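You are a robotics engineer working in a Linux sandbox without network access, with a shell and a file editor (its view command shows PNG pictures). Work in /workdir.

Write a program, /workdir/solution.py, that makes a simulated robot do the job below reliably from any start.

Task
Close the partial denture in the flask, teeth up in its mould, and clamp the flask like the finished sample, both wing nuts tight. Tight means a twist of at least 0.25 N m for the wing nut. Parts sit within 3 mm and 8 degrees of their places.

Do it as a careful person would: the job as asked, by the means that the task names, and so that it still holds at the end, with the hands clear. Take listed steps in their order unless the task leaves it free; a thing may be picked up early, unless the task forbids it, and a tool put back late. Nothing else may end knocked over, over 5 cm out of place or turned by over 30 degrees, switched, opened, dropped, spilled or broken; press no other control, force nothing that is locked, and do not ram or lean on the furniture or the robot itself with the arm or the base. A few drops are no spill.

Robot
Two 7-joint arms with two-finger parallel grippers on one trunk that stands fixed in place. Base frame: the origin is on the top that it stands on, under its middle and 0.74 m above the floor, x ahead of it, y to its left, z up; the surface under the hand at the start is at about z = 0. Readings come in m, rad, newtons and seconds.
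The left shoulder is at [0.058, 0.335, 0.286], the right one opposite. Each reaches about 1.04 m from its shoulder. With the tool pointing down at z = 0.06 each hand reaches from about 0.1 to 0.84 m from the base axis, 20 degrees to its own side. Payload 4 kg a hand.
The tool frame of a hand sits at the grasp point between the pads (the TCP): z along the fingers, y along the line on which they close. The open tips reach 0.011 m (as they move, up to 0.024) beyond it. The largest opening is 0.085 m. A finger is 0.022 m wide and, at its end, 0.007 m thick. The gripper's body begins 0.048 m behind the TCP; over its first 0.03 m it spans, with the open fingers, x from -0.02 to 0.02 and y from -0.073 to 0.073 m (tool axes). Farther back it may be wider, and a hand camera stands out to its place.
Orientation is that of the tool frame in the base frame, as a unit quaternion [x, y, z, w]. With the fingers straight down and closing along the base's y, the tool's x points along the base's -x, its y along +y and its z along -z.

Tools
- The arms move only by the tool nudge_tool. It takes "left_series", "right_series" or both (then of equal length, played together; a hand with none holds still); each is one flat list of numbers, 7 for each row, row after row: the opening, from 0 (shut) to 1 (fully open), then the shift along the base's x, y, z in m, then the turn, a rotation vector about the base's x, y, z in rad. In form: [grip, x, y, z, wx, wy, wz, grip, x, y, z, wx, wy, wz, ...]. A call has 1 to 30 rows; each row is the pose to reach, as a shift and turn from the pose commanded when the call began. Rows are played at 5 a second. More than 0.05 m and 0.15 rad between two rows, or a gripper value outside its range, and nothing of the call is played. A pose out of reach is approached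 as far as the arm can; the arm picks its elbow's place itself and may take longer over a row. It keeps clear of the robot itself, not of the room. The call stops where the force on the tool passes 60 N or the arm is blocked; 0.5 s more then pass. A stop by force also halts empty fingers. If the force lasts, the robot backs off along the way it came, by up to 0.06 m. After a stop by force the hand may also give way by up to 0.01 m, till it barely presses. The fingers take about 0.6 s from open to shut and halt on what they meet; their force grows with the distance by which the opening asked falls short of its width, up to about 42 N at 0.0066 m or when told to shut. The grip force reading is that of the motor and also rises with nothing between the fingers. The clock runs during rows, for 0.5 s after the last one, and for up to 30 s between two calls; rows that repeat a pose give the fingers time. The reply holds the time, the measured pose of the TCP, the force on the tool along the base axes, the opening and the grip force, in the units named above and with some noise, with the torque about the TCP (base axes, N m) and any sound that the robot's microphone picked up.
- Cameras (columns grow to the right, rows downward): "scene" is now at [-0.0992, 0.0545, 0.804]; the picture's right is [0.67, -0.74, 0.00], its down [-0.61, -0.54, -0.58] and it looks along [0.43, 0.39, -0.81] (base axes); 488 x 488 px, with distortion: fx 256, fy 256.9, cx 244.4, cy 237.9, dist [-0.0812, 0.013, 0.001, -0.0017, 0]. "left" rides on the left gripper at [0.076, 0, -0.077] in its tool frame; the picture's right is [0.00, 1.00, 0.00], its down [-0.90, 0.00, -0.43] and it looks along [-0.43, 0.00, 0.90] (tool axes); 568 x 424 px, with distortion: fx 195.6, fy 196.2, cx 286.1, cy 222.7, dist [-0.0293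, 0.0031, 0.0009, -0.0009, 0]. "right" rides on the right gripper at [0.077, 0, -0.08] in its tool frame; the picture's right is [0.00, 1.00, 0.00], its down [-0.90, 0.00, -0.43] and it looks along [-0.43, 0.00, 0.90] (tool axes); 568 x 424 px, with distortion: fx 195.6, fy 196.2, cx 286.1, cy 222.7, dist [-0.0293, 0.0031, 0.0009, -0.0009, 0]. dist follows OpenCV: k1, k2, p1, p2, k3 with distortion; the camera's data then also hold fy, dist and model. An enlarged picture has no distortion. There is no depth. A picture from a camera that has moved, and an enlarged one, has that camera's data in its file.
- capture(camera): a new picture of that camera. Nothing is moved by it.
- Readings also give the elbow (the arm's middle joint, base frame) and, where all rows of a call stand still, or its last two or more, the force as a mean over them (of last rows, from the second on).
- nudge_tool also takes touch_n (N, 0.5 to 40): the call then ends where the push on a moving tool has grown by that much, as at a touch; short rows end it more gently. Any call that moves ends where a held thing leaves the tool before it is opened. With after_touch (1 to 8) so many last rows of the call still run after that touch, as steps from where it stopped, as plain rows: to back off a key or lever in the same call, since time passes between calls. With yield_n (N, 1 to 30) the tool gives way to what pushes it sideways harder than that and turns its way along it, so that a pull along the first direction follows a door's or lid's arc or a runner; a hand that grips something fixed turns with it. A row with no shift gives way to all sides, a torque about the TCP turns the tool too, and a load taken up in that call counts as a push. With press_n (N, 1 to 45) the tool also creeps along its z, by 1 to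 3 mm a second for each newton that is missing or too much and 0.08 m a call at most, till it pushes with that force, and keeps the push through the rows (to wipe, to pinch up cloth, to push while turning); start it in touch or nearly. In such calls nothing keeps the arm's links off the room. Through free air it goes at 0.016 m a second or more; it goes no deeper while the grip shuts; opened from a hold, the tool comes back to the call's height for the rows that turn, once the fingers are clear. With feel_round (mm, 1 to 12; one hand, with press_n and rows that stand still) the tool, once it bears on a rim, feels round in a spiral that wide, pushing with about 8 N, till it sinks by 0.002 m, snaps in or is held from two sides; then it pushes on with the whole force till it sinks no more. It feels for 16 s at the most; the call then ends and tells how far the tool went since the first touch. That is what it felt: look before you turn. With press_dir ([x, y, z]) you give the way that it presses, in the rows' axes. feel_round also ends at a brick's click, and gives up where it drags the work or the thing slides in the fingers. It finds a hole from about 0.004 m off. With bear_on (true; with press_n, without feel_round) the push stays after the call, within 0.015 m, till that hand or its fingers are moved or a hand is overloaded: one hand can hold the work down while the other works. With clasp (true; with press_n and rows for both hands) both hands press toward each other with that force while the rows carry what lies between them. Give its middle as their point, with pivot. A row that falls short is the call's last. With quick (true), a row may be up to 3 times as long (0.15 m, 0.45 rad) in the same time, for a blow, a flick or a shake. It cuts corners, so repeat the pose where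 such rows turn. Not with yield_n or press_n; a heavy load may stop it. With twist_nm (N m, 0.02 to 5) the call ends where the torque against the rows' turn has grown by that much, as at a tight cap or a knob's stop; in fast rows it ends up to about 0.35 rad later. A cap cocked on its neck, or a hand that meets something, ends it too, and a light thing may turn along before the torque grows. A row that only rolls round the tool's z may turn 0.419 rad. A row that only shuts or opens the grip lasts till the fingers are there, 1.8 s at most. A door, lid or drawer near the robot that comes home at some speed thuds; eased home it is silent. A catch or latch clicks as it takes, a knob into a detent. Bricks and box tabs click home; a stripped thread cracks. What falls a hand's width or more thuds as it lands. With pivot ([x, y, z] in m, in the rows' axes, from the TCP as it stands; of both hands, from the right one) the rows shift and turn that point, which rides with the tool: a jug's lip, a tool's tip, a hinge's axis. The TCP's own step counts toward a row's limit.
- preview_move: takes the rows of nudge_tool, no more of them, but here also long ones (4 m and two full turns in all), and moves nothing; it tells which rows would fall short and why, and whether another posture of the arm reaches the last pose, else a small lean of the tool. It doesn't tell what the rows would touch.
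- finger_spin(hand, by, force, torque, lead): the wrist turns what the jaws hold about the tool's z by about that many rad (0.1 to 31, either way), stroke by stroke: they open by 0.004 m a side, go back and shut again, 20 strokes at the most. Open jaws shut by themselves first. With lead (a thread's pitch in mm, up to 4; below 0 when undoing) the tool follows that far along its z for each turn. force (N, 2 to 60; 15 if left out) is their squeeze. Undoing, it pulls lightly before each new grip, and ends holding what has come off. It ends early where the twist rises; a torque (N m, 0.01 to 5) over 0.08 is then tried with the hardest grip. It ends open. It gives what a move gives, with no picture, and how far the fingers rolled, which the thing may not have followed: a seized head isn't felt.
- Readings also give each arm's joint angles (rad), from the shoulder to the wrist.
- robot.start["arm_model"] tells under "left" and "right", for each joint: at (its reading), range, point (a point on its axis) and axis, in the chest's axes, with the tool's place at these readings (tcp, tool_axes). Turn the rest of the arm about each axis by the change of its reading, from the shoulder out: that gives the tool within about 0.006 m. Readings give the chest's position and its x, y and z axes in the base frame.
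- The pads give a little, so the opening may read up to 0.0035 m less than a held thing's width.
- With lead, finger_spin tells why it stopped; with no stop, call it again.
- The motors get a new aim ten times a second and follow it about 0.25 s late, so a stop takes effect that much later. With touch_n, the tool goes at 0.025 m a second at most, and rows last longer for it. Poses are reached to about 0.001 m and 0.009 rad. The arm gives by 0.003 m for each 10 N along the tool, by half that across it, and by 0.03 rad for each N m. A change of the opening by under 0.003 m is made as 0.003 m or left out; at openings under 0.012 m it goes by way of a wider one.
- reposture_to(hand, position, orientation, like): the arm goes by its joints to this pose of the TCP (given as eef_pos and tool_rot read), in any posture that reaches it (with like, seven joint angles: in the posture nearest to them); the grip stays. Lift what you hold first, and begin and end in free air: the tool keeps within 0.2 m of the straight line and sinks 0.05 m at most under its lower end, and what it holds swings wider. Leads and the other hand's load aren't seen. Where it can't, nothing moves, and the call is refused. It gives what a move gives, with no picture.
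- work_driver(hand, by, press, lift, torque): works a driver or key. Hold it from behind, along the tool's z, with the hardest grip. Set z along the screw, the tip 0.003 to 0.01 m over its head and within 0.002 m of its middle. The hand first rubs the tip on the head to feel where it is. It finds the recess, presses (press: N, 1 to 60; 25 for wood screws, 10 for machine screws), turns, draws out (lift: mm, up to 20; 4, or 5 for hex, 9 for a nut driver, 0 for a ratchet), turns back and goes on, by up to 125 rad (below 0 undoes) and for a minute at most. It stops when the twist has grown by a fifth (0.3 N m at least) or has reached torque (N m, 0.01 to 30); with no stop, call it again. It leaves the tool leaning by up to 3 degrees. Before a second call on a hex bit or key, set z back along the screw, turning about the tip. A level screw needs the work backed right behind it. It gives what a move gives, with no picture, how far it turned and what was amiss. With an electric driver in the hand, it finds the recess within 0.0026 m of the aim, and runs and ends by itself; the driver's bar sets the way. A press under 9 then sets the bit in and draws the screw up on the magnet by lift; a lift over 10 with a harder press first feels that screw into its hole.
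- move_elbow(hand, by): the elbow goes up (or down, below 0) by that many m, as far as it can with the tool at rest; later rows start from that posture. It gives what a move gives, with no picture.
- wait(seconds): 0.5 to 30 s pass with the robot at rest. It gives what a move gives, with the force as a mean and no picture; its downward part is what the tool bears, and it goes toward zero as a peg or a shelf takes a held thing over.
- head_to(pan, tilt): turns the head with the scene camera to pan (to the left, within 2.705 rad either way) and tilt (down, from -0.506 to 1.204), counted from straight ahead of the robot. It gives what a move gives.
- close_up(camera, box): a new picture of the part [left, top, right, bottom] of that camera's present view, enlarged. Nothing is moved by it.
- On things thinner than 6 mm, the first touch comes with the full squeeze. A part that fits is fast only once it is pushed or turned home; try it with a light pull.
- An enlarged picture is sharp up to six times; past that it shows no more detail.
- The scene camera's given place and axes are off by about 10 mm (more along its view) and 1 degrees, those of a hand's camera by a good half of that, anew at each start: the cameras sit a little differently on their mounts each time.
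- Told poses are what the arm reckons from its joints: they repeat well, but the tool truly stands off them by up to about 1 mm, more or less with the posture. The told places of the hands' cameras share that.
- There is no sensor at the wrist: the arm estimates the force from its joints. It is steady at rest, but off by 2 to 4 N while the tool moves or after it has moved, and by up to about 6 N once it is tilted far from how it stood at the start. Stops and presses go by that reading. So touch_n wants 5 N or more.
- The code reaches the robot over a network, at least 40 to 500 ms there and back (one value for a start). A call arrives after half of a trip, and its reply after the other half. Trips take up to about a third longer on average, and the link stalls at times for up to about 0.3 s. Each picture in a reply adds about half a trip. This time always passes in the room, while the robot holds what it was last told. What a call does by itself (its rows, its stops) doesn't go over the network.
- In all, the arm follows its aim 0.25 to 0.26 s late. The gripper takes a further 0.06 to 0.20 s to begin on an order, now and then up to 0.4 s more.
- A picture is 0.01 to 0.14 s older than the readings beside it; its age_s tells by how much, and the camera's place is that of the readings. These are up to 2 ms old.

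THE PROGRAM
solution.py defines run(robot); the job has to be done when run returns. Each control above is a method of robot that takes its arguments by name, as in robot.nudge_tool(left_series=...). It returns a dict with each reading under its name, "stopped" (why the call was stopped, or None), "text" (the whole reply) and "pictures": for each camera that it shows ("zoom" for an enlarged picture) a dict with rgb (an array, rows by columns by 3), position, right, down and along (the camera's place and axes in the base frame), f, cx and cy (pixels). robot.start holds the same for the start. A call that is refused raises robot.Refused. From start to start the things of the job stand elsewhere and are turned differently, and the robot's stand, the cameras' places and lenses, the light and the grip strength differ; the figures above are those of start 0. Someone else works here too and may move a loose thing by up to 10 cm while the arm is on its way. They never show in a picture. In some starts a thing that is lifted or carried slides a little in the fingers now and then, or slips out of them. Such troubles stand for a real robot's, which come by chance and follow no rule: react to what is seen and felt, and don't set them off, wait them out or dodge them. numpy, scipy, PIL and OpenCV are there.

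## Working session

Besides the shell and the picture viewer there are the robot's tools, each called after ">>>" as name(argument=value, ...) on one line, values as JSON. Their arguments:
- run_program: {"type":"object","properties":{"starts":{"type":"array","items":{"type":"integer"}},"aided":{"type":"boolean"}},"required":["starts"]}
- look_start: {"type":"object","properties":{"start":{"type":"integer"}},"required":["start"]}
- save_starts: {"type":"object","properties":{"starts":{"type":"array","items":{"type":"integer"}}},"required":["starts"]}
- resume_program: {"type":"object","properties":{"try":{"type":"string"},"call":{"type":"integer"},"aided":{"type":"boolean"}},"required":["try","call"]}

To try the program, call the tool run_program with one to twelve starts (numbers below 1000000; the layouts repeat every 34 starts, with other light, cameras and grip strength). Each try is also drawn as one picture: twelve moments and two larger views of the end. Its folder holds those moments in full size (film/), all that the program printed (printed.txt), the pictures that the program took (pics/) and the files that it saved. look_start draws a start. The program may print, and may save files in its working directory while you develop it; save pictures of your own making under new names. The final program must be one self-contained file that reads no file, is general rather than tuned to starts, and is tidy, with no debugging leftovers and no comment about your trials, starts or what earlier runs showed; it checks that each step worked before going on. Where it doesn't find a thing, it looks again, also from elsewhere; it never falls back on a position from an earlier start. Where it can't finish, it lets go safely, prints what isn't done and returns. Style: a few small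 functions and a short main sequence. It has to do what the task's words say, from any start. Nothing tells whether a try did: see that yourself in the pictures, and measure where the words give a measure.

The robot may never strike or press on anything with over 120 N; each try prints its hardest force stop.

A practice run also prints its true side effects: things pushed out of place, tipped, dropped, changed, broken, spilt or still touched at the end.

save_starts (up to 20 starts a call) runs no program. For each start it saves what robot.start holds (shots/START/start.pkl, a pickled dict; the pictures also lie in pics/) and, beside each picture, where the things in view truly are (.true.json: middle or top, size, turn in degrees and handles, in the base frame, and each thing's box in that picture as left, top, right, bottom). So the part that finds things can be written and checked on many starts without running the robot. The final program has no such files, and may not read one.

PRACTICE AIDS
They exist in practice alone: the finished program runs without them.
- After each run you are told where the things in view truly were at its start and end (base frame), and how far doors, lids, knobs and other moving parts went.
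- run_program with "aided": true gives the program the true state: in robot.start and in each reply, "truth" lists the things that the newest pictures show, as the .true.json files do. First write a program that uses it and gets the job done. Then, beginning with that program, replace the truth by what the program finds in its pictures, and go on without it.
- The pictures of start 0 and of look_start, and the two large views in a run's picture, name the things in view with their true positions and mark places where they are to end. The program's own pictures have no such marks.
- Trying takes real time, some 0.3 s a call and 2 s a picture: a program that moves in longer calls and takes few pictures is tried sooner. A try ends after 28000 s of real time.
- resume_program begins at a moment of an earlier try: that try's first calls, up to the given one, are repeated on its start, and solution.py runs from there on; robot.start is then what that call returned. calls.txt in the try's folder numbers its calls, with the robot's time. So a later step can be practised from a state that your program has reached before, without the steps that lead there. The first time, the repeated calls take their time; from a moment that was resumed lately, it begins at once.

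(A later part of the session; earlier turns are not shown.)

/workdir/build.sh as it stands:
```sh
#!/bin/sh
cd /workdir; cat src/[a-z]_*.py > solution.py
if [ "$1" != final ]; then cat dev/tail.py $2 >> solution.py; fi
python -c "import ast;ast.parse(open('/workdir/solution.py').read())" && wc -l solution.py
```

```bash
cd /workdir && cat src/f_job.py
```

```text
# ---------------------------------------------------------------- looking round

STATIONS = np.array((138, 96, 54, 12, -30, -72))
OUTLOOKS = ((0, 0.35, 90), (21, 0.5, -90), (10, 0.45, 0))       # added bearing, radius and twist
NEARBY = 0.125      # how far from its last place a lost part is sought at first
TILES = [(x, y, x + 0.5, y + 0.5) for x in (0, 0.25, 0.5) for y in (0, 0.35)]


def go_to_look(bench, arm, pose):
    """Brings a hand's camera to a pose; tells whether it could."""
    try:
        make_way(bench, arm)
        travel(bench, arm, pose)
    except Trouble:
        return False
    if not arm.calibrated:
        arm.calibrate()
    if arm.opening != WIDEST:
        arm.jaws(WIDEST)
    return True


def look_round(bench, place, radius, outlook):
    """Pictures of the table from all the arms' stations that lie within the radius of a place."""
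    views = []
    for arm in bench.arms:
        stations = [arm.station(bearing, *outlook[1:]) for bearing in STATIONS + outlook[0]]
        stations = [pose for pose in stations if norm(pose[:2, 3] - place) < radius]
        if stations and norm(stations[0] - arm.pose) > norm(stations[-1] - arm.pose):
            stations.reverse()
        for pose in stations:
            if go_to_look(bench, arm, pose):
                views += [arm.picture(np.tile(arm.size, 2) * tile) for tile in TILES]
    return views


def find_missing(bench, wanted, place, radii):
    """Looks ever farther round a place until the wanted parts are found; returns the carved map."""
    views = []
    for radius, outlook in zip(radii, OUTLOOKS):
        views += look_round(bench, place, radius, outlook)
        heights, before = carve(views), bench.clamp.pose
        missing = [part for part in wanted + [bench.sample] if not part.seen]
        identify(views, heights, missing, [part for part in bench.things if part.seen and not part.seated])
        for part in bench.stack[1:]:
            part.pose = bench.clamp.pose @ inv(before) @ part.pose
        if all(part.seen for part in wanted):
            return heights
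    raise Trouble("not found: " + ", ".join(part.kind.name for part in wanted if not part.seen))


def survey(bench):
    """Finds the parts, maps all else that is on the table and decides which arm does the work."""
    for arm in bench.arms:
        if not arm.calibrated:
            make_way(bench, next(other for other in bench.arms if other is not arm))
    heights = find_missing(bench, bench.parts, bench.middle, (0.62, 0.8, 2))
    bench.table, bench.others = obstacles(heights, bench.things)
    bench.hazards = 1 - grown(bench.table.astype(np.uint8), 0.09)
    choose_worker(bench)


def views_round(bench, arm, place):
    """Pictures of a place and its surroundings from those sides that an arm can get to."""
    radius, bearing = arm.polar(down(place, 0))[:2]
    poses = [arm.pose_at(np.clip(radius, 0.32, 0.58), bearing, 0.21, twist, 0) @ frame((0.04, 0, 0))
             for twist in np.copysign(2.3, arm.twist) * np.linspace(1, -1, 4)]
    surroundings = place + np.c_[circle(NEARBY + 0.02), np.zeros(20)]
    views = [arm.look(surroundings) for pose in poses if go_to_look(bench, arm, pose)]
    return [view for view in views if view.shows(view.pixels(place), 30)]


def look_closely(bench, part):
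    """Looks from all round at where a part was last, and finds it however it lies; tells whether it is there."""
    shape, place, views = part.kind.shape, part.pose[:3, 3] * (1, 1, 0), []
    effort = {arm: abs(norm(place[:2] - arm.column) - 0.45) - 0.1 * (arm is bench.worker) for arm in bench.arms}
    for arm in sorted(effort, key=effort.get):
        views += views_round(bench, arm, place) if len(views) < 2 else []
    places = np.array([(place + step)[:2] for step in level_shifts(NEARBY, 0.005) if norm(step) < NEARBY])
    heights = carve(views)
    places = places[((grown(heights, 0.021) > 0) & (bench.others == 0))[cells(places)]]
    if len(views) < 2 or not len(places):
        return False
    found = find_anyhow(views, shape, places, bench.near(part, 0.3))
    if found.score < 0.56:
        return False
    if part.kind in (RING, BAR) and found.pose[2, 2] < 0:       # both their faces are alike
        found.pose = found.pose @ frame((0, 0, np.ptp(shape.points[:, 2])), (np.pi, 0, 0))
    square = squared(part.kind, found.pose)
    rise = (apply(found.pose, shape.points) - apply(square, shape.points))[:, 2]
    sunk = max(0, -apply(found.pose, shape.points)[:, 2].min())
    part.pose = unrolled(part.kind, square if rise.max() < 0.004 and np.ptp(rise) < 0.005 else raised(found.pose, sunk))
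    part.seen, part.lead = True, 0.0
    if grown(bench.others, 0.03)[cells(part.points)].any():     # what stands beside it is now known more exactly
        bench.others = np.minimum(bench.others, grown(heights, 0.006))
    return True


def find_again(bench):
    """Finds the parts that have slipped or been moved."""
    for part in bench.parts:
        filled = part is bench.clamp and len(bench.stack) > 1
        if not part.seen and (filled or not look_closely(bench, part)):
            bench.clamp.kind = stack(len(bench.stack) - 1)
            try:
                find_missing(bench, [part], part.pose[:2, 3], (0.3, 0.62, 2))
            finally:
                bench.clamp.kind = stack(0)
            if not filled:
                look_closely(bench, part)


def turned(pose, angles, about=None):
    x, y = (pose if about is None else about)[:2, 3]
    return [flat(x, y, angle) @ flat(-x, -y, 0) @ pose for angle in angles]


def right_way_round(view, part, cover):
    """Turns a part's pose by half a turn where its two ends fit the picture better so."""
    if part.kind.telltale:
        poses = part.pose, part.pose @ HALF_TURN
        scores = [fit(view, part.kind.telltale, pose, (0.0005,) * 3 + (0.005,) * 3, cover).score for pose in poses]
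        part.lead += scores[0] - scores[1]
        if part.lead < -0.03:
            part.pose, part.lead = poses[1], -part.lead


def locate(bench, arm, part):
    """Finds a part exactly from the hand that hovers over it."""
    view, cover = arm.look(part.points, margin=22), bench.cover(part)
    rolls = np.linspace(-0.33, 0.33, 7) - rolled(part.kind, part.pose) if on_rim(part.kind, part.pose) else (0,)
    starts = [pose @ flat(0, 0, roll) for pose in turned(part.pose, np.linspace(-0.24, 0.24, 13)) for roll in rolls]
    found = search(view, part.kind.shape, starts, 0.015, ON_TABLE, cover)
    if found.score < 0.4:
        part.seen = False
        raise Trouble(f"the {part.kind.name} is not where it was")
    part.pose = unrolled(part.kind, found.pose)
    right_way_round(view, part, cover)


def locate_base(bench, view, part, span, dragged=0.0):
    """Finds what a part goes onto, which it may have dragged round so far; the clamp and all in it follow."""
    base = part.base
    starts = turned(base.pose, np.arange(-8 * span - dragged, 8.5 * span, min(4 * span, 0.03)), about=part.seat)
    found = search(view, base.kind.shape, starts, span, ON_TABLE, bench.cover(base))
    if found.score < 0.35:
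        bench.clamp.seen = False
        raise Trouble(f"the {base.kind.name} is not where it was")
    drift = levelled(found.pose) @ inv(levelled(base.pose))
    for part in bench.stack:
        part.pose = drift @ part.pose


def look_at_seat(arm, part):
    near = norm(part.base.points - part.seat[:3, 3], axis=1) < max(0.05, part.kind.shape.points[:, 0].max() + 0.02)
    return arm.look(np.vstack([part.points, part.base.points[near]]))


# ---------------------------------------------------------------- moving the parts

ASIDES = 0.001 * np.array([(0, 0), (1, 0), (-1, 0), (0, 1), (0, -1), (2, 0), (-2, 0)])     # tried in turn at a seat


def backed(tool, height):
    """The tool drawn back upward, square to the line on which the fingers close."""
    return shifted(tool, height * unit((0, 0, 1) - tool[2, 1] * tool[:3, 1]))


def hover_over(bench, part, move):
    if not move.arm.calibrated:
        move.arm.calibrate()
    move.arm.opening = move.grip.opening
    travel(bench, move.arm, backed(part.pose @ move.grip.pose, HOVER))


def pick(bench, part, move):
    arm, grip, expected = move.arm, move.grip, part.pose
    locate(bench, arm, part)
    more_rolled = abs(rolled(part.kind, part.pose)) - abs(rolled(part.kind, expected))
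    if norm(change(expected, part.pose)[3:]) > 1 or more_rolled > 0.15:
        raise Trouble(f"the {part.kind.name} lies otherwise than it seemed")
    tool = part.pose @ grip.pose
    arm.move(backed(tool, HOVER - 0.025), touch_n=12)
    arm.move(tool, step=0.006, touch_n=9)
    arm.settle(tool)
    arm.jaws(0)
    if abs(arm.width - grip.width) > grip.leeway:
        part.seen = False
        raise Trouble(f"the fingers did not close on the {part.kind.name}")
    part.failed.clear()
    if move.result is None:
        view = arm.look(part.points)
        found = search(view, part.kind.shape, [part.pose], 0.003, AS_TAKEN, bench.cover(part), view.tool)
        part.pose = found.pose if found.score > 0.33 else part.pose
    arm.load, arm.first_grip = part, Grip(inv(part.pose) @ arm.pose, arm.width)
    arm.grip = arm.first_grip
    arm.move(raised(arm.pose, CLEARANCE), step=0.008)
    x, y, z = apply(inv(bench.bar.pose), part.pose[:3, 3])
    if bench.bar.seated and abs(x) < 0.095 and abs(y) < 0.035 and z < -0.03:    # out from under the bar
        arm.move(shifted(arm.pose, np.copysign(0.03, y) * bench.bar.pose[:3, 1]), step=0.008)


def let_go(arm, rise=0.04):
    """Opens the fingers round what they hold and takes the hand straight up."""
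    part, arm.load = arm.load, None
    part.pose = arm.pose @ inv(arm.grip.pose)
    arm.jaws(arm.grip.width + SPARE + 0.004)
    arm.move(raised(arm.pose, rise))


def set_down(bench, move):
    """Puts the held part on the table; unless it is sure how it then lies, it is to be looked for."""
    arm, part = move.arm, move.arm.load
    travel(bench, arm, raised(move.goal @ arm.grip.pose, 0.012))
    arm.sink(0.0135)
    let_go(arm, HOVER)
    part.pose, part.seen = move.result, upright(move.goal) or on_rim(part.kind, move.goal)
    if part is bench.clamp and part.seen:
        locate(bench, arm, part)


def put_aside(bench, arm):
    """Frees a hand of its load: on a free spot if there is a way to one, else right below."""
    part, room = arm.load, bench.room(without=[arm.load])
    part.pose = arm.pose @ inv(arm.grip.pose)
    with suppress(Trouble):
        for move in islice(table_moves(bench, room, part, attitude(part.kind.shape, part.pose))(arm, arm.grip), 4):
            path = route(room, arm, move.goal @ arm.grip.pose, arm.grip.width, load_points(part, arm.grip))
            if path and room.over_table(path):
                return set_down(bench, move)
    if arm.load:
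        arm.sink(apply(arm.pose @ inv(arm.grip.pose), part.kind.shape.points)[:, 2].min())
        part.seen = False
        let_go(arm)


def locate_held(bench, view, arm):
    """Finds how a part sits in the fingers: as it was taken, or else slid down or swung in them."""
    part, cover, pads = arm.load, bench.cover(arm.load), view.tool @ frame((0, 0, fingertip(arm.width) - 0.005))
    taken = view.tool @ inv(arm.first_grip.pose)
    found = fit(view, part.kind.shape, taken, (0.0003, 0.0005, 0.0001, 0.005, 0.01, 0.02), cover, pads)
    starts = [raised(pads @ frame(turn=(0, swing, 0)) @ inv(pads) @ taken, -slide)
              for swing, slide in product(np.linspace(-0.3, 0.3, 13), np.linspace(0, 0.009, 7))]
    slid = search(view, part.kind.shape, starts, 0.0003, (0.0001, 0.0005, 0.002, 0.005, 0.03, 0.02), cover, pads)
    if slid.score > found.score + 0.05:
        found = slid
    if found.score < 0.33:
        raise Trouble(f"the {part.kind.name} does not sit in the fingers as it should")
    part.pose, arm.grip = found.pose, Grip(inv(found.pose) @ view.tool, arm.grip.width)


def line_up(bench, arm, turn, span):
    """Looks at the held part and its seat in one picture; returns the tool's pose with the part seated."""
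    part = arm.load
    part.pose = arm.pose @ inv(arm.grip.pose)
    view = look_at_seat(arm, part)
    locate_held(bench, view, arm)
    locate_base(bench, view, part, span)
    return part.seat @ turn @ arm.grip.pose


def put_in_place(bench, arm, goal):
    """Carries the held part over its seat and lowers it by sight until it bears on it."""
    part, hover = arm.load, arm.load.kind.hover
    turn = inv(part.seat) @ goal
    travel(bench, arm, raised(goal @ arm.grip.pose, 0.112 - goal[2, 3]))
    tool = line_up(bench, arm, turn, 0.012)
    arm.move(raised(tool, arm.pose[2, 3] - tool[2, 3]))
    arm.move(raised(tool, hover), step=0.006, touch_n=10)
    for attempt, aside in enumerate(ASIDES):
        arm.settle(raised(tool, hover))
        tool = line_up(bench, arm, turn, 0.003) @ frame((*aside, 0))
        arm.settle(raised(tool, hover))
        for touch in (6, 12):
            arm.sink(arm.pose[2, 3] - tool[2, 3] + 0.003, touch)
            if arm.pose[2, 3] - tool[2, 3] < 0.0018 + 0.0003 * attempt:
                return
        arm.play([raised(arm.pose, tool[2, 3] + hover - arm.pose[2, 3])] * 2)
    raise Trouble(f"the {part.kind.name} does not go into its place")


def check_seated(bench, arm, part):
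    """Looks at a part together with its seat, and notes whether it sits right; tells whether it shows clearly."""
    view, cover = look_at_seat(arm, part), bench.cover(part)
    if part.kind is not LID:    # which hides the ring
        locate_base(bench, view, part, 0.004)
    starts = [part.pose, levelled(part.pose, part.seat[2, 3])]
    found = search(view, part.kind.shape, starts, 0.004, (0.003, 0.003, 0.002, 0.04, 0.04, 0.05), cover)
    part.pose = found.pose
    right_way_round(view, part, cover)
    seat = min(part.seats, key=lambda seat: abs(change(seat, part.pose)[5]))
    allowed = (0.0025, 0.0025, 0.003, 0.06, 0.06, np.inf if part.kind is NUT else 0.1)
    if found.score > 0.35 and (np.abs(change(seat, part.pose)) < allowed).all():
        part.pose, part.seated = levelled(part.pose, seat[2, 3]), True
    return found.score > 0.5


def bring_on(bench, part):
    """Makes one move with a part: to its seat if it can, else to where that will be possible."""
    move = plan(bench, part)
    part.failed.append(part.pose @ move.grip.pose)      # until it is in the fingers
    hover_over(bench, part, move)
    if part.near_seat:
        check_seated(bench, move.arm, part)
    if part.seated:
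        return
    pick(bench, part, move)
    if move.result is not None:
        return set_down(bench, move)
    put_in_place(bench, move.arm, move.goal)
    let_go(move.arm, 0.004 if part.kind is NUT else 0.03)
    clearly = check_seated(bench, move.arm, part)
    if not part.seated:
        part.seen = clearly
        raise Trouble(f"the {part.kind.name} does not sit right")


# ---------------------------------------------------------------- the nuts

PITCH = 0.00125 / (2 * np.pi)   # per radian
ROUND_WINGS = 0.054     # the opening at which the fingers pass round a nut
BEARING_DOWN = 0.003    # the arm gives so far at a push that keeps the clamp from turning along


def take_nut(bench, arm, nut, ahead=0.0):
    """Shuts the fingers on the hub of a nut on its stud, turned ahead of its wings by the given angle."""
    def tool():
        return nut.pose @ seating_grips(NUT)[0].pose

    def twisted(twist):
        radius, bearing, height, _, _ = arm.polar(down(tool()[:3, 3], 0))
        return arm.pose_at(radius, bearing, height, twist, 0)

    def wings(near):
        return near + wrap(2 * (arm.polar(tool())[3] - ahead - near)) / 2

    if arm.opening != ROUND_WINGS:
        arm.jaws(ROUND_WINGS)
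    if norm(arm.pose[:2, 3] - nut.pose[:2, 3]) > 0.01 or norm(arm.pose[:2, 2]) > 0.02:
        make_way(bench, arm)
        travel(bench, arm, raised(twisted(wings(0.7)), 0.03))
    else:
        arm.roll(wings(0.7) - arm.twist)
    watch_nut(bench, arm, nut)
    goal = twisted(wings(arm.twist))
    if arm.pose[2, 3] > goal[2, 3] + 0.008:
        arm.move(raised(goal, arm.pose[2, 3] - goal[2, 3]))
        arm.move(goal, step=0.006, touch_n=10)
    arm.settle(goal)
    arm.jaws(0)
    if abs(arm.width - 0.017) > 0.003:
        raise Trouble("the fingers did not close on the nut's hub")


def watch_nut(bench, arm, nut, dragged=0.0):
    """Looks how far a nut has really turned, and where its stud is now."""
    view = look_at_seat(arm, nut)
    locate_base(bench, view, nut, 0.004, dragged)
    found = search(view, NUT.shape, turned(nut.pose, np.linspace(-0.6, 0.6, 9)), 0.002,
                   (0.001, 0.001, 0.001, 0.01, 0.01, 0.2), bench.cover(nut))
    if found.score < 0.3:
        raise Trouble("a nut is not to be seen on its stud")
    nut.slack += wrap(heading(found.pose) - heading(nut.pose))
    nut.pose = flat(*found.pose[:2, 3], heading(found.pose), nut.base.pose[2, 3] + 0.01 + PITCH * max(0, nut.slack))


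def turn_nut(arm, nut, angle, **options):
    """Screws the gripped nut down by an angle; returns the twist that the hand then feels."""
    before = arm.twist
    arm.roll(-angle, -PITCH * angle, **options)
    angle = before - arm.twist
    nut.pose, nut.slack = nut.pose @ flat(0, 0, -angle, -PITCH * angle * (nut.slack > 0)), nut.slack - angle
    return arm.read("ft_torque")[2]


def run_down(bench, nut):
    """One stroke that takes a free nut nearer to the bar."""
    arm = bench.worker
    take_nut(bench, arm, nut)
    if turn_nut(arm, nut, min(np.pi, arm.twist + 1.7, nut.slack - 0.5), twist_nm=0.6) > TIGHT:
        nut.slack = 0.0
    arm.jaws(ROUND_WINGS)


def tighten(bench):
    """One short stroke on the nut that is behind, so that the bar comes down level."""
    arm = bench.worker
    nut = max((nut for nut in bench.nuts if not nut.tight), key=lambda nut: nut.slack)
    take_nut(bench, arm, nut, ahead=0.38)
    arm.roll(0, -BEARING_DOWN)
    for _ in range(3):
        if not nut.tight:
            nut.twists.append(turn_nut(arm, nut, 0.24, rest=2))
    arm.roll(0, BEARING_DOWN)
    arm.jaws(ROUND_WINGS)
    watch_nut(bench, arm, nut, dragged=0.7)


# ---------------------------------------------------------------- the job

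def free_hands(bench):
    """Puts down what a hand still holds, and takes the hands up off the work."""
    for arm in bench.arms:
        if arm.load:
            put_aside(bench, arm)
        elif arm.pose[2, 3] < TALL:
            arm.jaws(max(arm.opening, arm.width + SPARE))
            arm.play(between(arm.pose, raised(arm.pose, 0.05), 0.02, 1))


def repeat(bench, step, until, tries=10):
    """Repeats a step until its aim is met; after a trouble it frees the hands and looks for lost parts."""
    troubles, upset = 0, False
    for _ in range(40):
        try:
            if upset:
                free_hands(bench)
            upset = False
            if bench.worker:
                find_again(bench)
            if until():
                return
            step()
        except Trouble as trouble:
            troubles, upset = troubles + 1, True
            print("Trouble:", trouble)
            if troubles == tries:
                raise
            if troubles % 3 == 0:       # the clamp itself may have shifted
                bench.clamp.seen = False
    raise Trouble("the work does not get on")


def clamp_is_awkward(bench):
    """Whether the clamp is still empty and stands where the working arm can't do its work."""
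    room = bench.room(without=[bench.clamp, bench.flask[0]])
    return len(bench.stack) == 1 and not can_work(room, bench.worker, bench.clamp.pose)


def do_job(bench):
    repeat(bench, lambda: survey(bench), lambda: bench.worker, tries=3)
    for part in bench.flask:
        repeat(bench, lambda: bring_on(bench, bench.clamp if clamp_is_awkward(bench) else part), lambda: part.seated)
    for nut in bench.nuts:
        repeat(bench, lambda: bring_on(bench, nut), lambda: nut.seated)
        repeat(bench, lambda: run_down(bench, nut), lambda: nut.slack < 0.8)
    repeat(bench, lambda: tighten(bench), lambda: all(nut.tight for nut in bench.nuts))


def run(robot):
    bench = Bench(robot)
    try:
        do_job(bench)
        print("The denture is closed in the flask, and both wing nuts are tight.")
    except Trouble as trouble:
        undone = [f"the {part.kind.name} is not in its place" for part in bench.parts[1:] if not part.seated]
        print(f"Stopped, as {trouble}. Not done:", "; ".join(undone or ["the wing nuts are not both tight"]))
    with suppress(Trouble):
        free_hands(bench)
        for arm in bench.arms:
            make_way(bench, arm)
```

```bash
cd /workdir && for d in runs/056_start258 runs/056_start292 runs/056_start1009; do echo == $d; grep -n -B6 -A3 "held up" $d/log.txt | cut -c1-330 | head -60; done
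```

```text
== runs/056_start258
30- 116.6 MOVE clamp left relay w80 r0.51 tw27 lean-0 -> r0.31 tw-74 [338.2 217.8 0.0 | 80.0 0.0 0.0] (real 175s, previews 17)
31- 116.6     preview: left hand would fall short: row 14, 15 (row 14: the arm would meet the other arm; short by 0.025 m and 0.052 rad; another posture of the arm reaches the last pose)
32- 116.6     preview: left hand would fall short: row 14, 15 (row 14: the arm would meet the other arm; short by 0.017 m and 0.035 rad; another posture of the arm reaches the last pose)
33- 116.6     preview: left hand would fall short: row 14, 15 (row 14: the arm would meet the other arm; short by 0.026 m and 0.052 rad; another posture of the arm reaches the last pose)
34- 116.6     preview: left hand would fall short: row 13, 14, 15 (row 13: the arm would meet the other arm; short by 0.084 m and 0.209 rad; another posture of the arm reaches the last pose)
35- 133.6     reply nudge_tool ['left hand out of reach, approached as far as the arm can: row 5 (row 5: the arm would meet the other arm; short by 0.005 m and 0.017 rad)']
36: 133.6 PRINT Trouble: the left hand was held up on its way
37- 136.7     reply nudge_tool ['left hand out of reach, approached as far as the arm can: row 1 (row 1: the arm would meet the other arm; short by 0.014 m and 0.0 rad)']
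38- 136.7 STATE 94
39- 136.7 MOVE clamp left relay w8 r0.51 tw103 lean-20 -> r0.47 tw-94 [289.7 -164.2 0.0 | -80.0 0.0 0.0] (real 195s, previews 24)
--
962-1365.7 MOVE wing nut right setup w40 r0.27 tw170 lean30 -> r0.60 tw-147 [390.8 382.8 2.7 | 0.0 0.0 -20.0] (real 2214s, previews 929)
963-1425.5   at right [-53.6 -370.1 79.6 | -2.8 -29.9 179.8] [-43. -53. 110. 140.  41.  57. 113.] elbow 0.54
964-1425.5   o047 wing nut 0.60 [-32.4 -371.3 8.5 | 85.8 0.0 -90.0] err [ 0.1 -0.5 -0.5] yaw 180 tilt 90
965-1435.5   shut 0.0402
966-1437.2   picked w 0.0402
967-1457.6     reply nudge_tool ['right hand out of reach, approached as far as the arm can: row 6 (row 6: joint 1 at its end (1 is at the shoulder); short by 0.028 m and 0.017 rad)']
968:1479.3 PRINT Trouble: the right hand was held up on its way
969-1479.3     preview: right hand would fall short: row 13, 14, 15 (row 13: joint 1 at its end (1 is at the shoulder); short by 0.083 m and 0.035 rad; another posture of the arm reaches the last pose)
970-1479.3     preview: right hand would fall short: row 13, 14, 15 (row 13: joint 1 at its end (1 is at the shoulder); short by 0.143 m and 0.192 rad; another posture of the arm reaches the last pose)
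971-1479.3     preview: right hand would fall short: row 12, 13, 14, 15 (row 12: joint 1 at its end (1 is at the shoulder); short by 0.068 m and 0.087 rad; another posture of the arm reaches the last pose)
== runs/056_start292
31-  93.5 MOVE clamp left relay w80 r0.51 tw26 lean-0 -> r0.31 tw-74 [338.2 217.8 0.0 | 80.0 0.0 0.0] (real 141s, previews 17)
32-  93.5     preview: left hand would fall short: row 14, 15 (row 14: the arm would meet the other arm; short by 0.025 m and 0.052 rad; another posture of the arm reaches the last pose)
33-  93.5     preview: left hand would fall short: row 14, 15 (row 14: the arm would meet the other arm; short by 0.017 m and 0.035 rad; another posture of the arm reaches the last pose)
34-  93.5     preview: left hand would fall short: row 14, 15 (row 14: the arm would meet the other arm; short by 0.026 m and 0.052 rad; another posture of the arm reaches the last pose)
35-  93.5     preview: left hand would fall short: row 13, 14, 15 (row 13: the arm would meet the other arm; short by 0.068 m and 0.175 rad; another posture of the arm reaches the last pose)
36- 106.8     reply nudge_tool ['left hand out of reach, approached as far as the arm can: row 5 (row 5: the arm would meet the other arm; short by 0.005 m and 0.017 rad)']
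37: 106.8 PRINT Trouble: the left hand was held up on its way
38- 108.7     reply nudge_tool ['left hand out of reach, approached as far as the arm can: row 1 (row 1: the arm would meet the other arm; short by 0.016 m and 0.0 rad)']
39- 108.7 STATE 95
40- 108.7 MOVE clamp left relay w8 r0.51 tw103 lean-20 -> r0.47 tw-94 [289.7 -164.2 0.0 | -80.0 0.0 0.0] (real 161s, previews 24)
--
93- 172.9      lead sk half 0.28 err [-0.6 -0.8  0. ] yaw 0 tilt 0
94- 181.4   shut 0.078
95- 182.9   picked w 0.078
96- 184.6     reply nudge_tool ['right hand out of reach, approached as far as the arm can: row 4 (row 4: the arm would meet the other arm; short by 0.017 m and 0.035 rad)']
97- 185.5     reply nudge_tool ['right hand out of reach, approached as far as the arm can: row 1 (row 1: the arm would meet the other arm; short by 0.003 m and 0.122 rad)']
98- 186.3     reply nudge_tool ['right hand out of reach, approached as far as the arm can: row 1 (row 1: the arm would meet the other arm; short by 0.016 m and 0.035 rad)']
99: 186.3 PRINT Trouble: the right hand was held up on its way
100- 186.3     preview: right hand would fall short: row 3 (row 3: the arm would meet the other arm; short by 0.027 m and 0.122 rad; another posture of the arm reaches the last pose)
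101- 186.3     preview: right hand would fall short: row 3 (row 3: the arm would meet the other arm; short by 0.027 m and 0.122 rad; another posture of the arm reaches the last pose)
102- 193.8   at right [374.9 75.8 32.8 | 69.9 -0.0 179.8] [ 62.  47.  17.  92. -18.  43.  32.] elbow 0.57
== runs/056_start1009
27-  97.4 MOVE clamp left relay w80 r0.51 tw-30 lean-0 -> r0.39 tw-17 [336.4 84.1 0.0 | 120.0 0.0 0.0] (real 162s, previews 14)
28-  97.4     preview: left hand would fall short: row 14 (row 14: the arm would meet the other arm; short by 0.003 m and 0.0 rad; another posture of the arm reaches the last pose)
29-  97.4     preview: left hand would fall short: row 15 (row 15: the arm would meet the other arm; short by 0.136 m and 0.0 rad; another posture of the arm reaches the last pose)
30-  97.4     preview: left hand would fall short: row 15 (row 15: the arm would meet the other arm; short by 0.136 m and 0.0 rad; another posture of the arm reaches the last pose)
31- 109.9     reply nudge_tool ['left hand out of reach, approached as far as the arm can: row 20 (row 20: the arm would meet the other arm; short by 0.028 m and 0.0 rad)']
32- 110.8     reply nudge_tool ['left hand out of reach, approached as far as the arm can: row 1 (row 1: the arm would meet the other arm; short by 0.032 m and 0.0 rad)']
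33: 110.8 PRINT Trouble: the left hand was held up on its way
34- 113.2 STATE 90
35- 113.2 MOVE clamp left relay w80 r0.47 tw147 lean-0 -> r0.56 tw28 [257.5 -178.0 0.0 | -40.0 0.0 0.0] (real 180s, previews 20)
36- 123.1   at left [129.3 -136.8 71.2 | 65.3 0.1 179.6] [  99.   40.   27.  101.  -25.   45. -125.] elbow 0.6
```

```bash
cd /workdir && cat dev/tail.py | head -120
```

```text
# ======== development log
import pickle,time,traceback,gzip,os
np.set_printoptions(precision=1,suppress=True,linewidth=200)
LOG=open('log.txt','w'); ST=dict(t=0,truth=[],n=0,calls=0,prev=0,t0=time.time())
def log(*a): print(f"{ST['t']:6.1f}",*a,file=LOG,flush=True)
def ps(T):
    e=Rot.from_matrix(T[:3,:3]).as_euler('ZYX',degrees=True); return f"[{T[0,3]*1e3:.1f} {T[1,3]*1e3:.1f} {T[2,3]*1e3:.1f} | {e[0]:.1f} {e[1]:.1f} {e[2]:.1f}]"
class Spy:
    def __init__(s,r): s.r=r; s.start=r.start; s.Refused=r.Refused
    def __getattr__(s,n):
        def f(**k):
            try: r=getattr(s.r,n)(**k)
            except s.r.Refused as e: log('REFUSED',n,e); raise
            ST['t']=r.get('t',ST['t']); ST['calls']+=1
            if r.get('truth'): ST['truth']=r['truth']
            if 'left the tool' in r['text']: log('LOST')
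            txt=[x for x in r['text'].split('\n') if x and not x.startswith(('t:','left_','right_','chest','head','left joints','right joints'))]
            if n=='preview_move':
                ST['prev']+=1
                if 'every row is in reach' not in r['text']: log('    preview:',r['text'][:260].replace('\n',' '))
            elif n!='close_up' and txt and 'as much as was asked' not in str(txt): log('    reply',n,str(txt)[:300])
            return r
        return f
NAMES={}
def shape_name(sh):
    for k in (LOWER,DENTURE,RING,LID,BAR,NUT,SAMPLE):
        if k.shape is sh: return k.name
    return 'mould' if sh is LOWER.telltale else 'clamp'
def vs_truth(sh,T):
    n=shape_name(sh); P=apply(T,(sh.points.min(0)+sh.points.max(0))/2); c=[t for t in ST['truth'] if n in t['name']]
    if not c: return ''
    t=min(c,key=lambda t:norm(P-t['centre'])); return f"err {(P-t['centre'])*1e3} yaw {(np.degrees(np.arctan2(T[1,0],T[0,0]))-t['yaw']+90)%360-90:.0f} tilt {t['tilt']}"
_search=search
def search(view,shape,starts,span,leeway,cover=(),axes=None,keep=3):
    f=_search(view,shape,starts,span,leeway,cover,axes,keep)
    if keep==3:
        if not hasattr(view,'n'): ST['n']+=1; view.n=ST['n']; view.im=np.clip(view.image,0,255).astype(np.uint8)[:,:,::-1].copy(); view.k=0
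        col=((0,255,0),(0,0,255),(255,255,0))[view.k%3]; view.k+=1
        for q in view.pixels(apply(f.pose,shape.points[visible_edges(view,shape,f.pose,cover,500)])): cv2.circle(view.im,tuple(np.round(q*8).astype(int)),4,col,-1,cv2.LINE_AA,3)
        cv2.imwrite(f'o{view.n:03d}.jpg',view.im); log(f'  o{view.n:03d}',shape_name(shape)[-8:],f'{f.score:.2f}',ps(f.pose),vs_truth(shape,f.pose))
    return f
def wrapfn(name,after=None,before=None):
    g=globals(); f=g[name]
    def w(*a,**k):
        if before: before(*a,**k)
        r=f(*a,**k)
        if after: after(r,*a,**k)
        return r
    g[name]=w
def a_move(m,b,p):
    q=m.arm.polar(p.pose@m.grip.pose); e=m.arm.polar(m.goal@m.grip.pose)
    log('MOVE',p.kind.name,m.arm.name,'seat' if m.result is None else 'relay' if np.allclose(m.goal,m.result) else 'setup',f'w{m.grip.width*1e3:.0f} r{q[0]:.2f} tw{np.degrees(q[3]):.0f} lean{np.degrees(q[4]):.0f} -> r{e[0]:.2f} tw{np.degrees(e[3]):.0f}',ps(m.goal),f"(real {time.time()-ST['t0']:.0f}s, previews {ST['prev']})")
wrapfn('plan',a_move)
def a_ident(r,views,H,missing,known):
    log('IDENT',len(views),'views')
    for p in missing: log('   ',p.kind.name,*((ps(p.pose),vs_truth(p.kind.shape,p.pose)) if p.seen else ['MISSING']))
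    ST['id']=ST.get('id',0)+1; cv2.imwrite(f"carve{ST['id']}.png",cv2.applyColorMap((np.sqrt(H/.2)*255).astype(np.uint8),cv2.COLORMAP_TURBO)[::-1,::-1])
    pickle.dump([dict(im=cv2.imencode('.jpg',v.rgb,[1,97])[1],arm=v.arm.name,camera=v.camera,tool=v.tool,f=v.f,centre=v.centre,width=v.width) for v in views],open(f"views{ST['id']}.pkl",'wb'))
wrapfn('identify',a_ident)
wrapfn('find_mount',lambda r,a,v:log('MOUNT',a.name,round(r,2),a.mount_error*1e3))
wrapfn('choose_worker',lambda r,b:(log('WORKER',b.worker.name),pickle.dump((b.others,b.table),open('map.pkl','wb'))))
wrapfn('right_way_round',lambda r,v,p,c:p.kind.telltale and log('     lead',p.kind.name[-7:],round(p.lead,2),vs_truth(p.kind.shape,p.pose)))
wrapfn('travel',lambda r,b,a,g:log('  at',a.name,ps(a.pose),np.degrees(a.read('joint angles')).round(),'elbow',round(a.read('elbow')[2],2)))
wrapfn('turn_nut',lambda r,a,n,x,**k:log(f'  turn {np.degrees(x):.0f} slack {np.degrees(n.slack):.0f} T {r} F',a.read('wrist_force'),'w',a.width,'tw',round(np.degrees(a.twist))))
wrapfn('locate_held',lambda r,b,v,a:log('     held',ps(inv(a.first_grip.pose)),'->',ps(inv(a.grip.pose)),vs_truth(a.load.kind.shape,a.load.pose)))
wrapfn('pick',lambda r,b,p,m:log('  picked w',m.arm.grip.width))
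def a_any(r,views,shape,places,known):
    ST['any']=n=ST.get('any',0)+1; ims=[]
    log(f'ANY{n}',shape_name(shape),len(views),len(places),f'{r.score:.2f}',ps(r.pose),vs_truth(shape,r.pose),f"(real {time.time()-ST['t0']:.0f}s)")
    pickle.dump((shape_name(shape),places,[(k.kind.name,k.pose) for k in known],ST['truth'],[dict(im=cv2.imencode('.jpg',v.rgb,[1,97])[1],arm=v.arm.name,camera=v.camera,tool=v.tool,f=v.f,centre=v.centre,width=v.width) for v in views]),open(f'any{n}.pkl','wb'))
    for v in views:
        im=v.rgb[:,:,::-1].copy(); ims.append(im)
        for q in v.pixels(apply(r.pose,shape.points[visible_edges(v,shape,r.pose,[k.mesh for k in known],400)])): cv2.circle(im,tuple(np.round(q*8).astype(int)),4,(0,255,0),-1,cv2.LINE_AA,3)
    cv2.imwrite(f'any{n}.jpg',np.hstack([cv2.resize(i,(568,424)) for i in ims]))
wrapfn('find_anyhow',a_any)
_jaws=Arm.jaws
def jaws(s,o):
    _jaws(s,o)
    if o==0 and s.pose[2,3]<.1: log('  shut',s.width)
Arm.jaws=jaws
_sink=Arm.sink
def sink(s,d,*a,**k):
    z=s.pose[2,3]; r=_sink(s,d,*a,**k); log(f'  sank {(z-s.pose[2,3])*1e3:.1f} of {d*1e3:.1f}',r,s.read('wrist_force')); return r
Arm.sink=sink
_print=print
def print(*a,**k):
    _print(*a,**k)
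    if 'file' not in k: log('PRINT',*a)
def registry(spy):
    reg={'robot':spy}
    for k in (LOWER,DENTURE,RING,LID,BAR,NUT,SAMPLE,stack(0)):
        reg[k.name]=k
    return reg
CLS={c.__name__:c for c in (Bench,Arm,Part,Grip)}
def freeze(o,ids,memo):
    if id(o) in ids: return ('@reg',ids[id(o)])
    if type(o) in CLS.values():
        if id(o) not in memo:
            memo[id(o)]=None; memo[id(o)]=(type(o).__name__,{k:freeze(v,ids,memo) for k,v in vars(o).items() if k not in('readings','lens')})
        return ('@obj',id(o))
    if isinstance(o,list): return [freeze(v,ids,memo) for v in o]
    return o
def save_state(b,*a):
    spy=b.arms[0].robot; memo={}; root=freeze(b,{id(v):k for k,v in registry(spy).items()},memo)
    if not os.path.exists('start.pkl'): pickle.dump(dict(spy.start),open('start.pkl','wb'))
    rd=[{k:v for k,v in x.readings.items() if k not in('pictures','truth')} for x in b.arms]
    with gzip.open(f"state{ST['calls']}.pkl",'wb',1) as f: pickle.dump((root,memo,rd,ST['n']),f)
    log('STATE',ST['calls'])
def load_state(spy,folder,call):
    root,memo,rd,ST['n']=pickle.load(gzip.open(f'{folder}/state{call}.pkl')); reg=registry(spy); objs={k:object.__new__(CLS[v[0]]) for k,v in memo.items()}
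    def thaw(o):
        if isinstance(o,tuple) and o and isinstance(o[0],str) and o[0][0]=='@': return reg[o[1]] if o[0]=='@reg' else objs[o[1]]
        return [thaw(v) for v in o] if isinstance(o,list) else o
    for k,v in memo.items(): vars(objs[k]).update({n:thaw(x) for n,x in v[1].items()})
    b=thaw(root); spy.start=pickle.load(open(f'{folder}/start.pkl','rb')); ST['calls']=call
    for x,r in zip(b.arms,rd):
        y=Arm(spy,x.name); x.lens,x.size,x.mount=y.lens,y.size,y.mount; x.note(r)
    return b
```

```bash
cd /workdir && ./build.sh final && python dev/lint.py; cp solution.py final_v2.py.txt; rm -rf src_bak13; cp -r src src_bak13; tail -15 solution.py; grep -n "open(\|truth\|pickle\|imwrite" solution.py; df -h /workdir | tail -1
```

```text
1918 solution.py
unused run
long fn find_anyhow 25
long fn take_nut 27
lines >120: 0  >130: []
    repeat(bench, lambda: tighten(bench), lambda: all(nut.tight for nut in bench.nuts))


def run(robot):
    bench = Bench(robot)
    try:
        do_job(bench)
        print("The denture is closed in the flask, and both wing nuts are tight.")
    except Trouble as trouble:
        undone = [f"the {part.kind.name} is not in its place" for part in bench.parts[1:] if not part.seated]
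        print(f"Stopped, as {trouble}. Not done:", "; ".join(undone or ["the wing nuts are not both tight"]))
    with suppress(Trouble):
        free_hands(bench)
        for arm in bench.arms:
            make_way(bench, arm)
/dev/vda        252G   12G   71G  14% /
```

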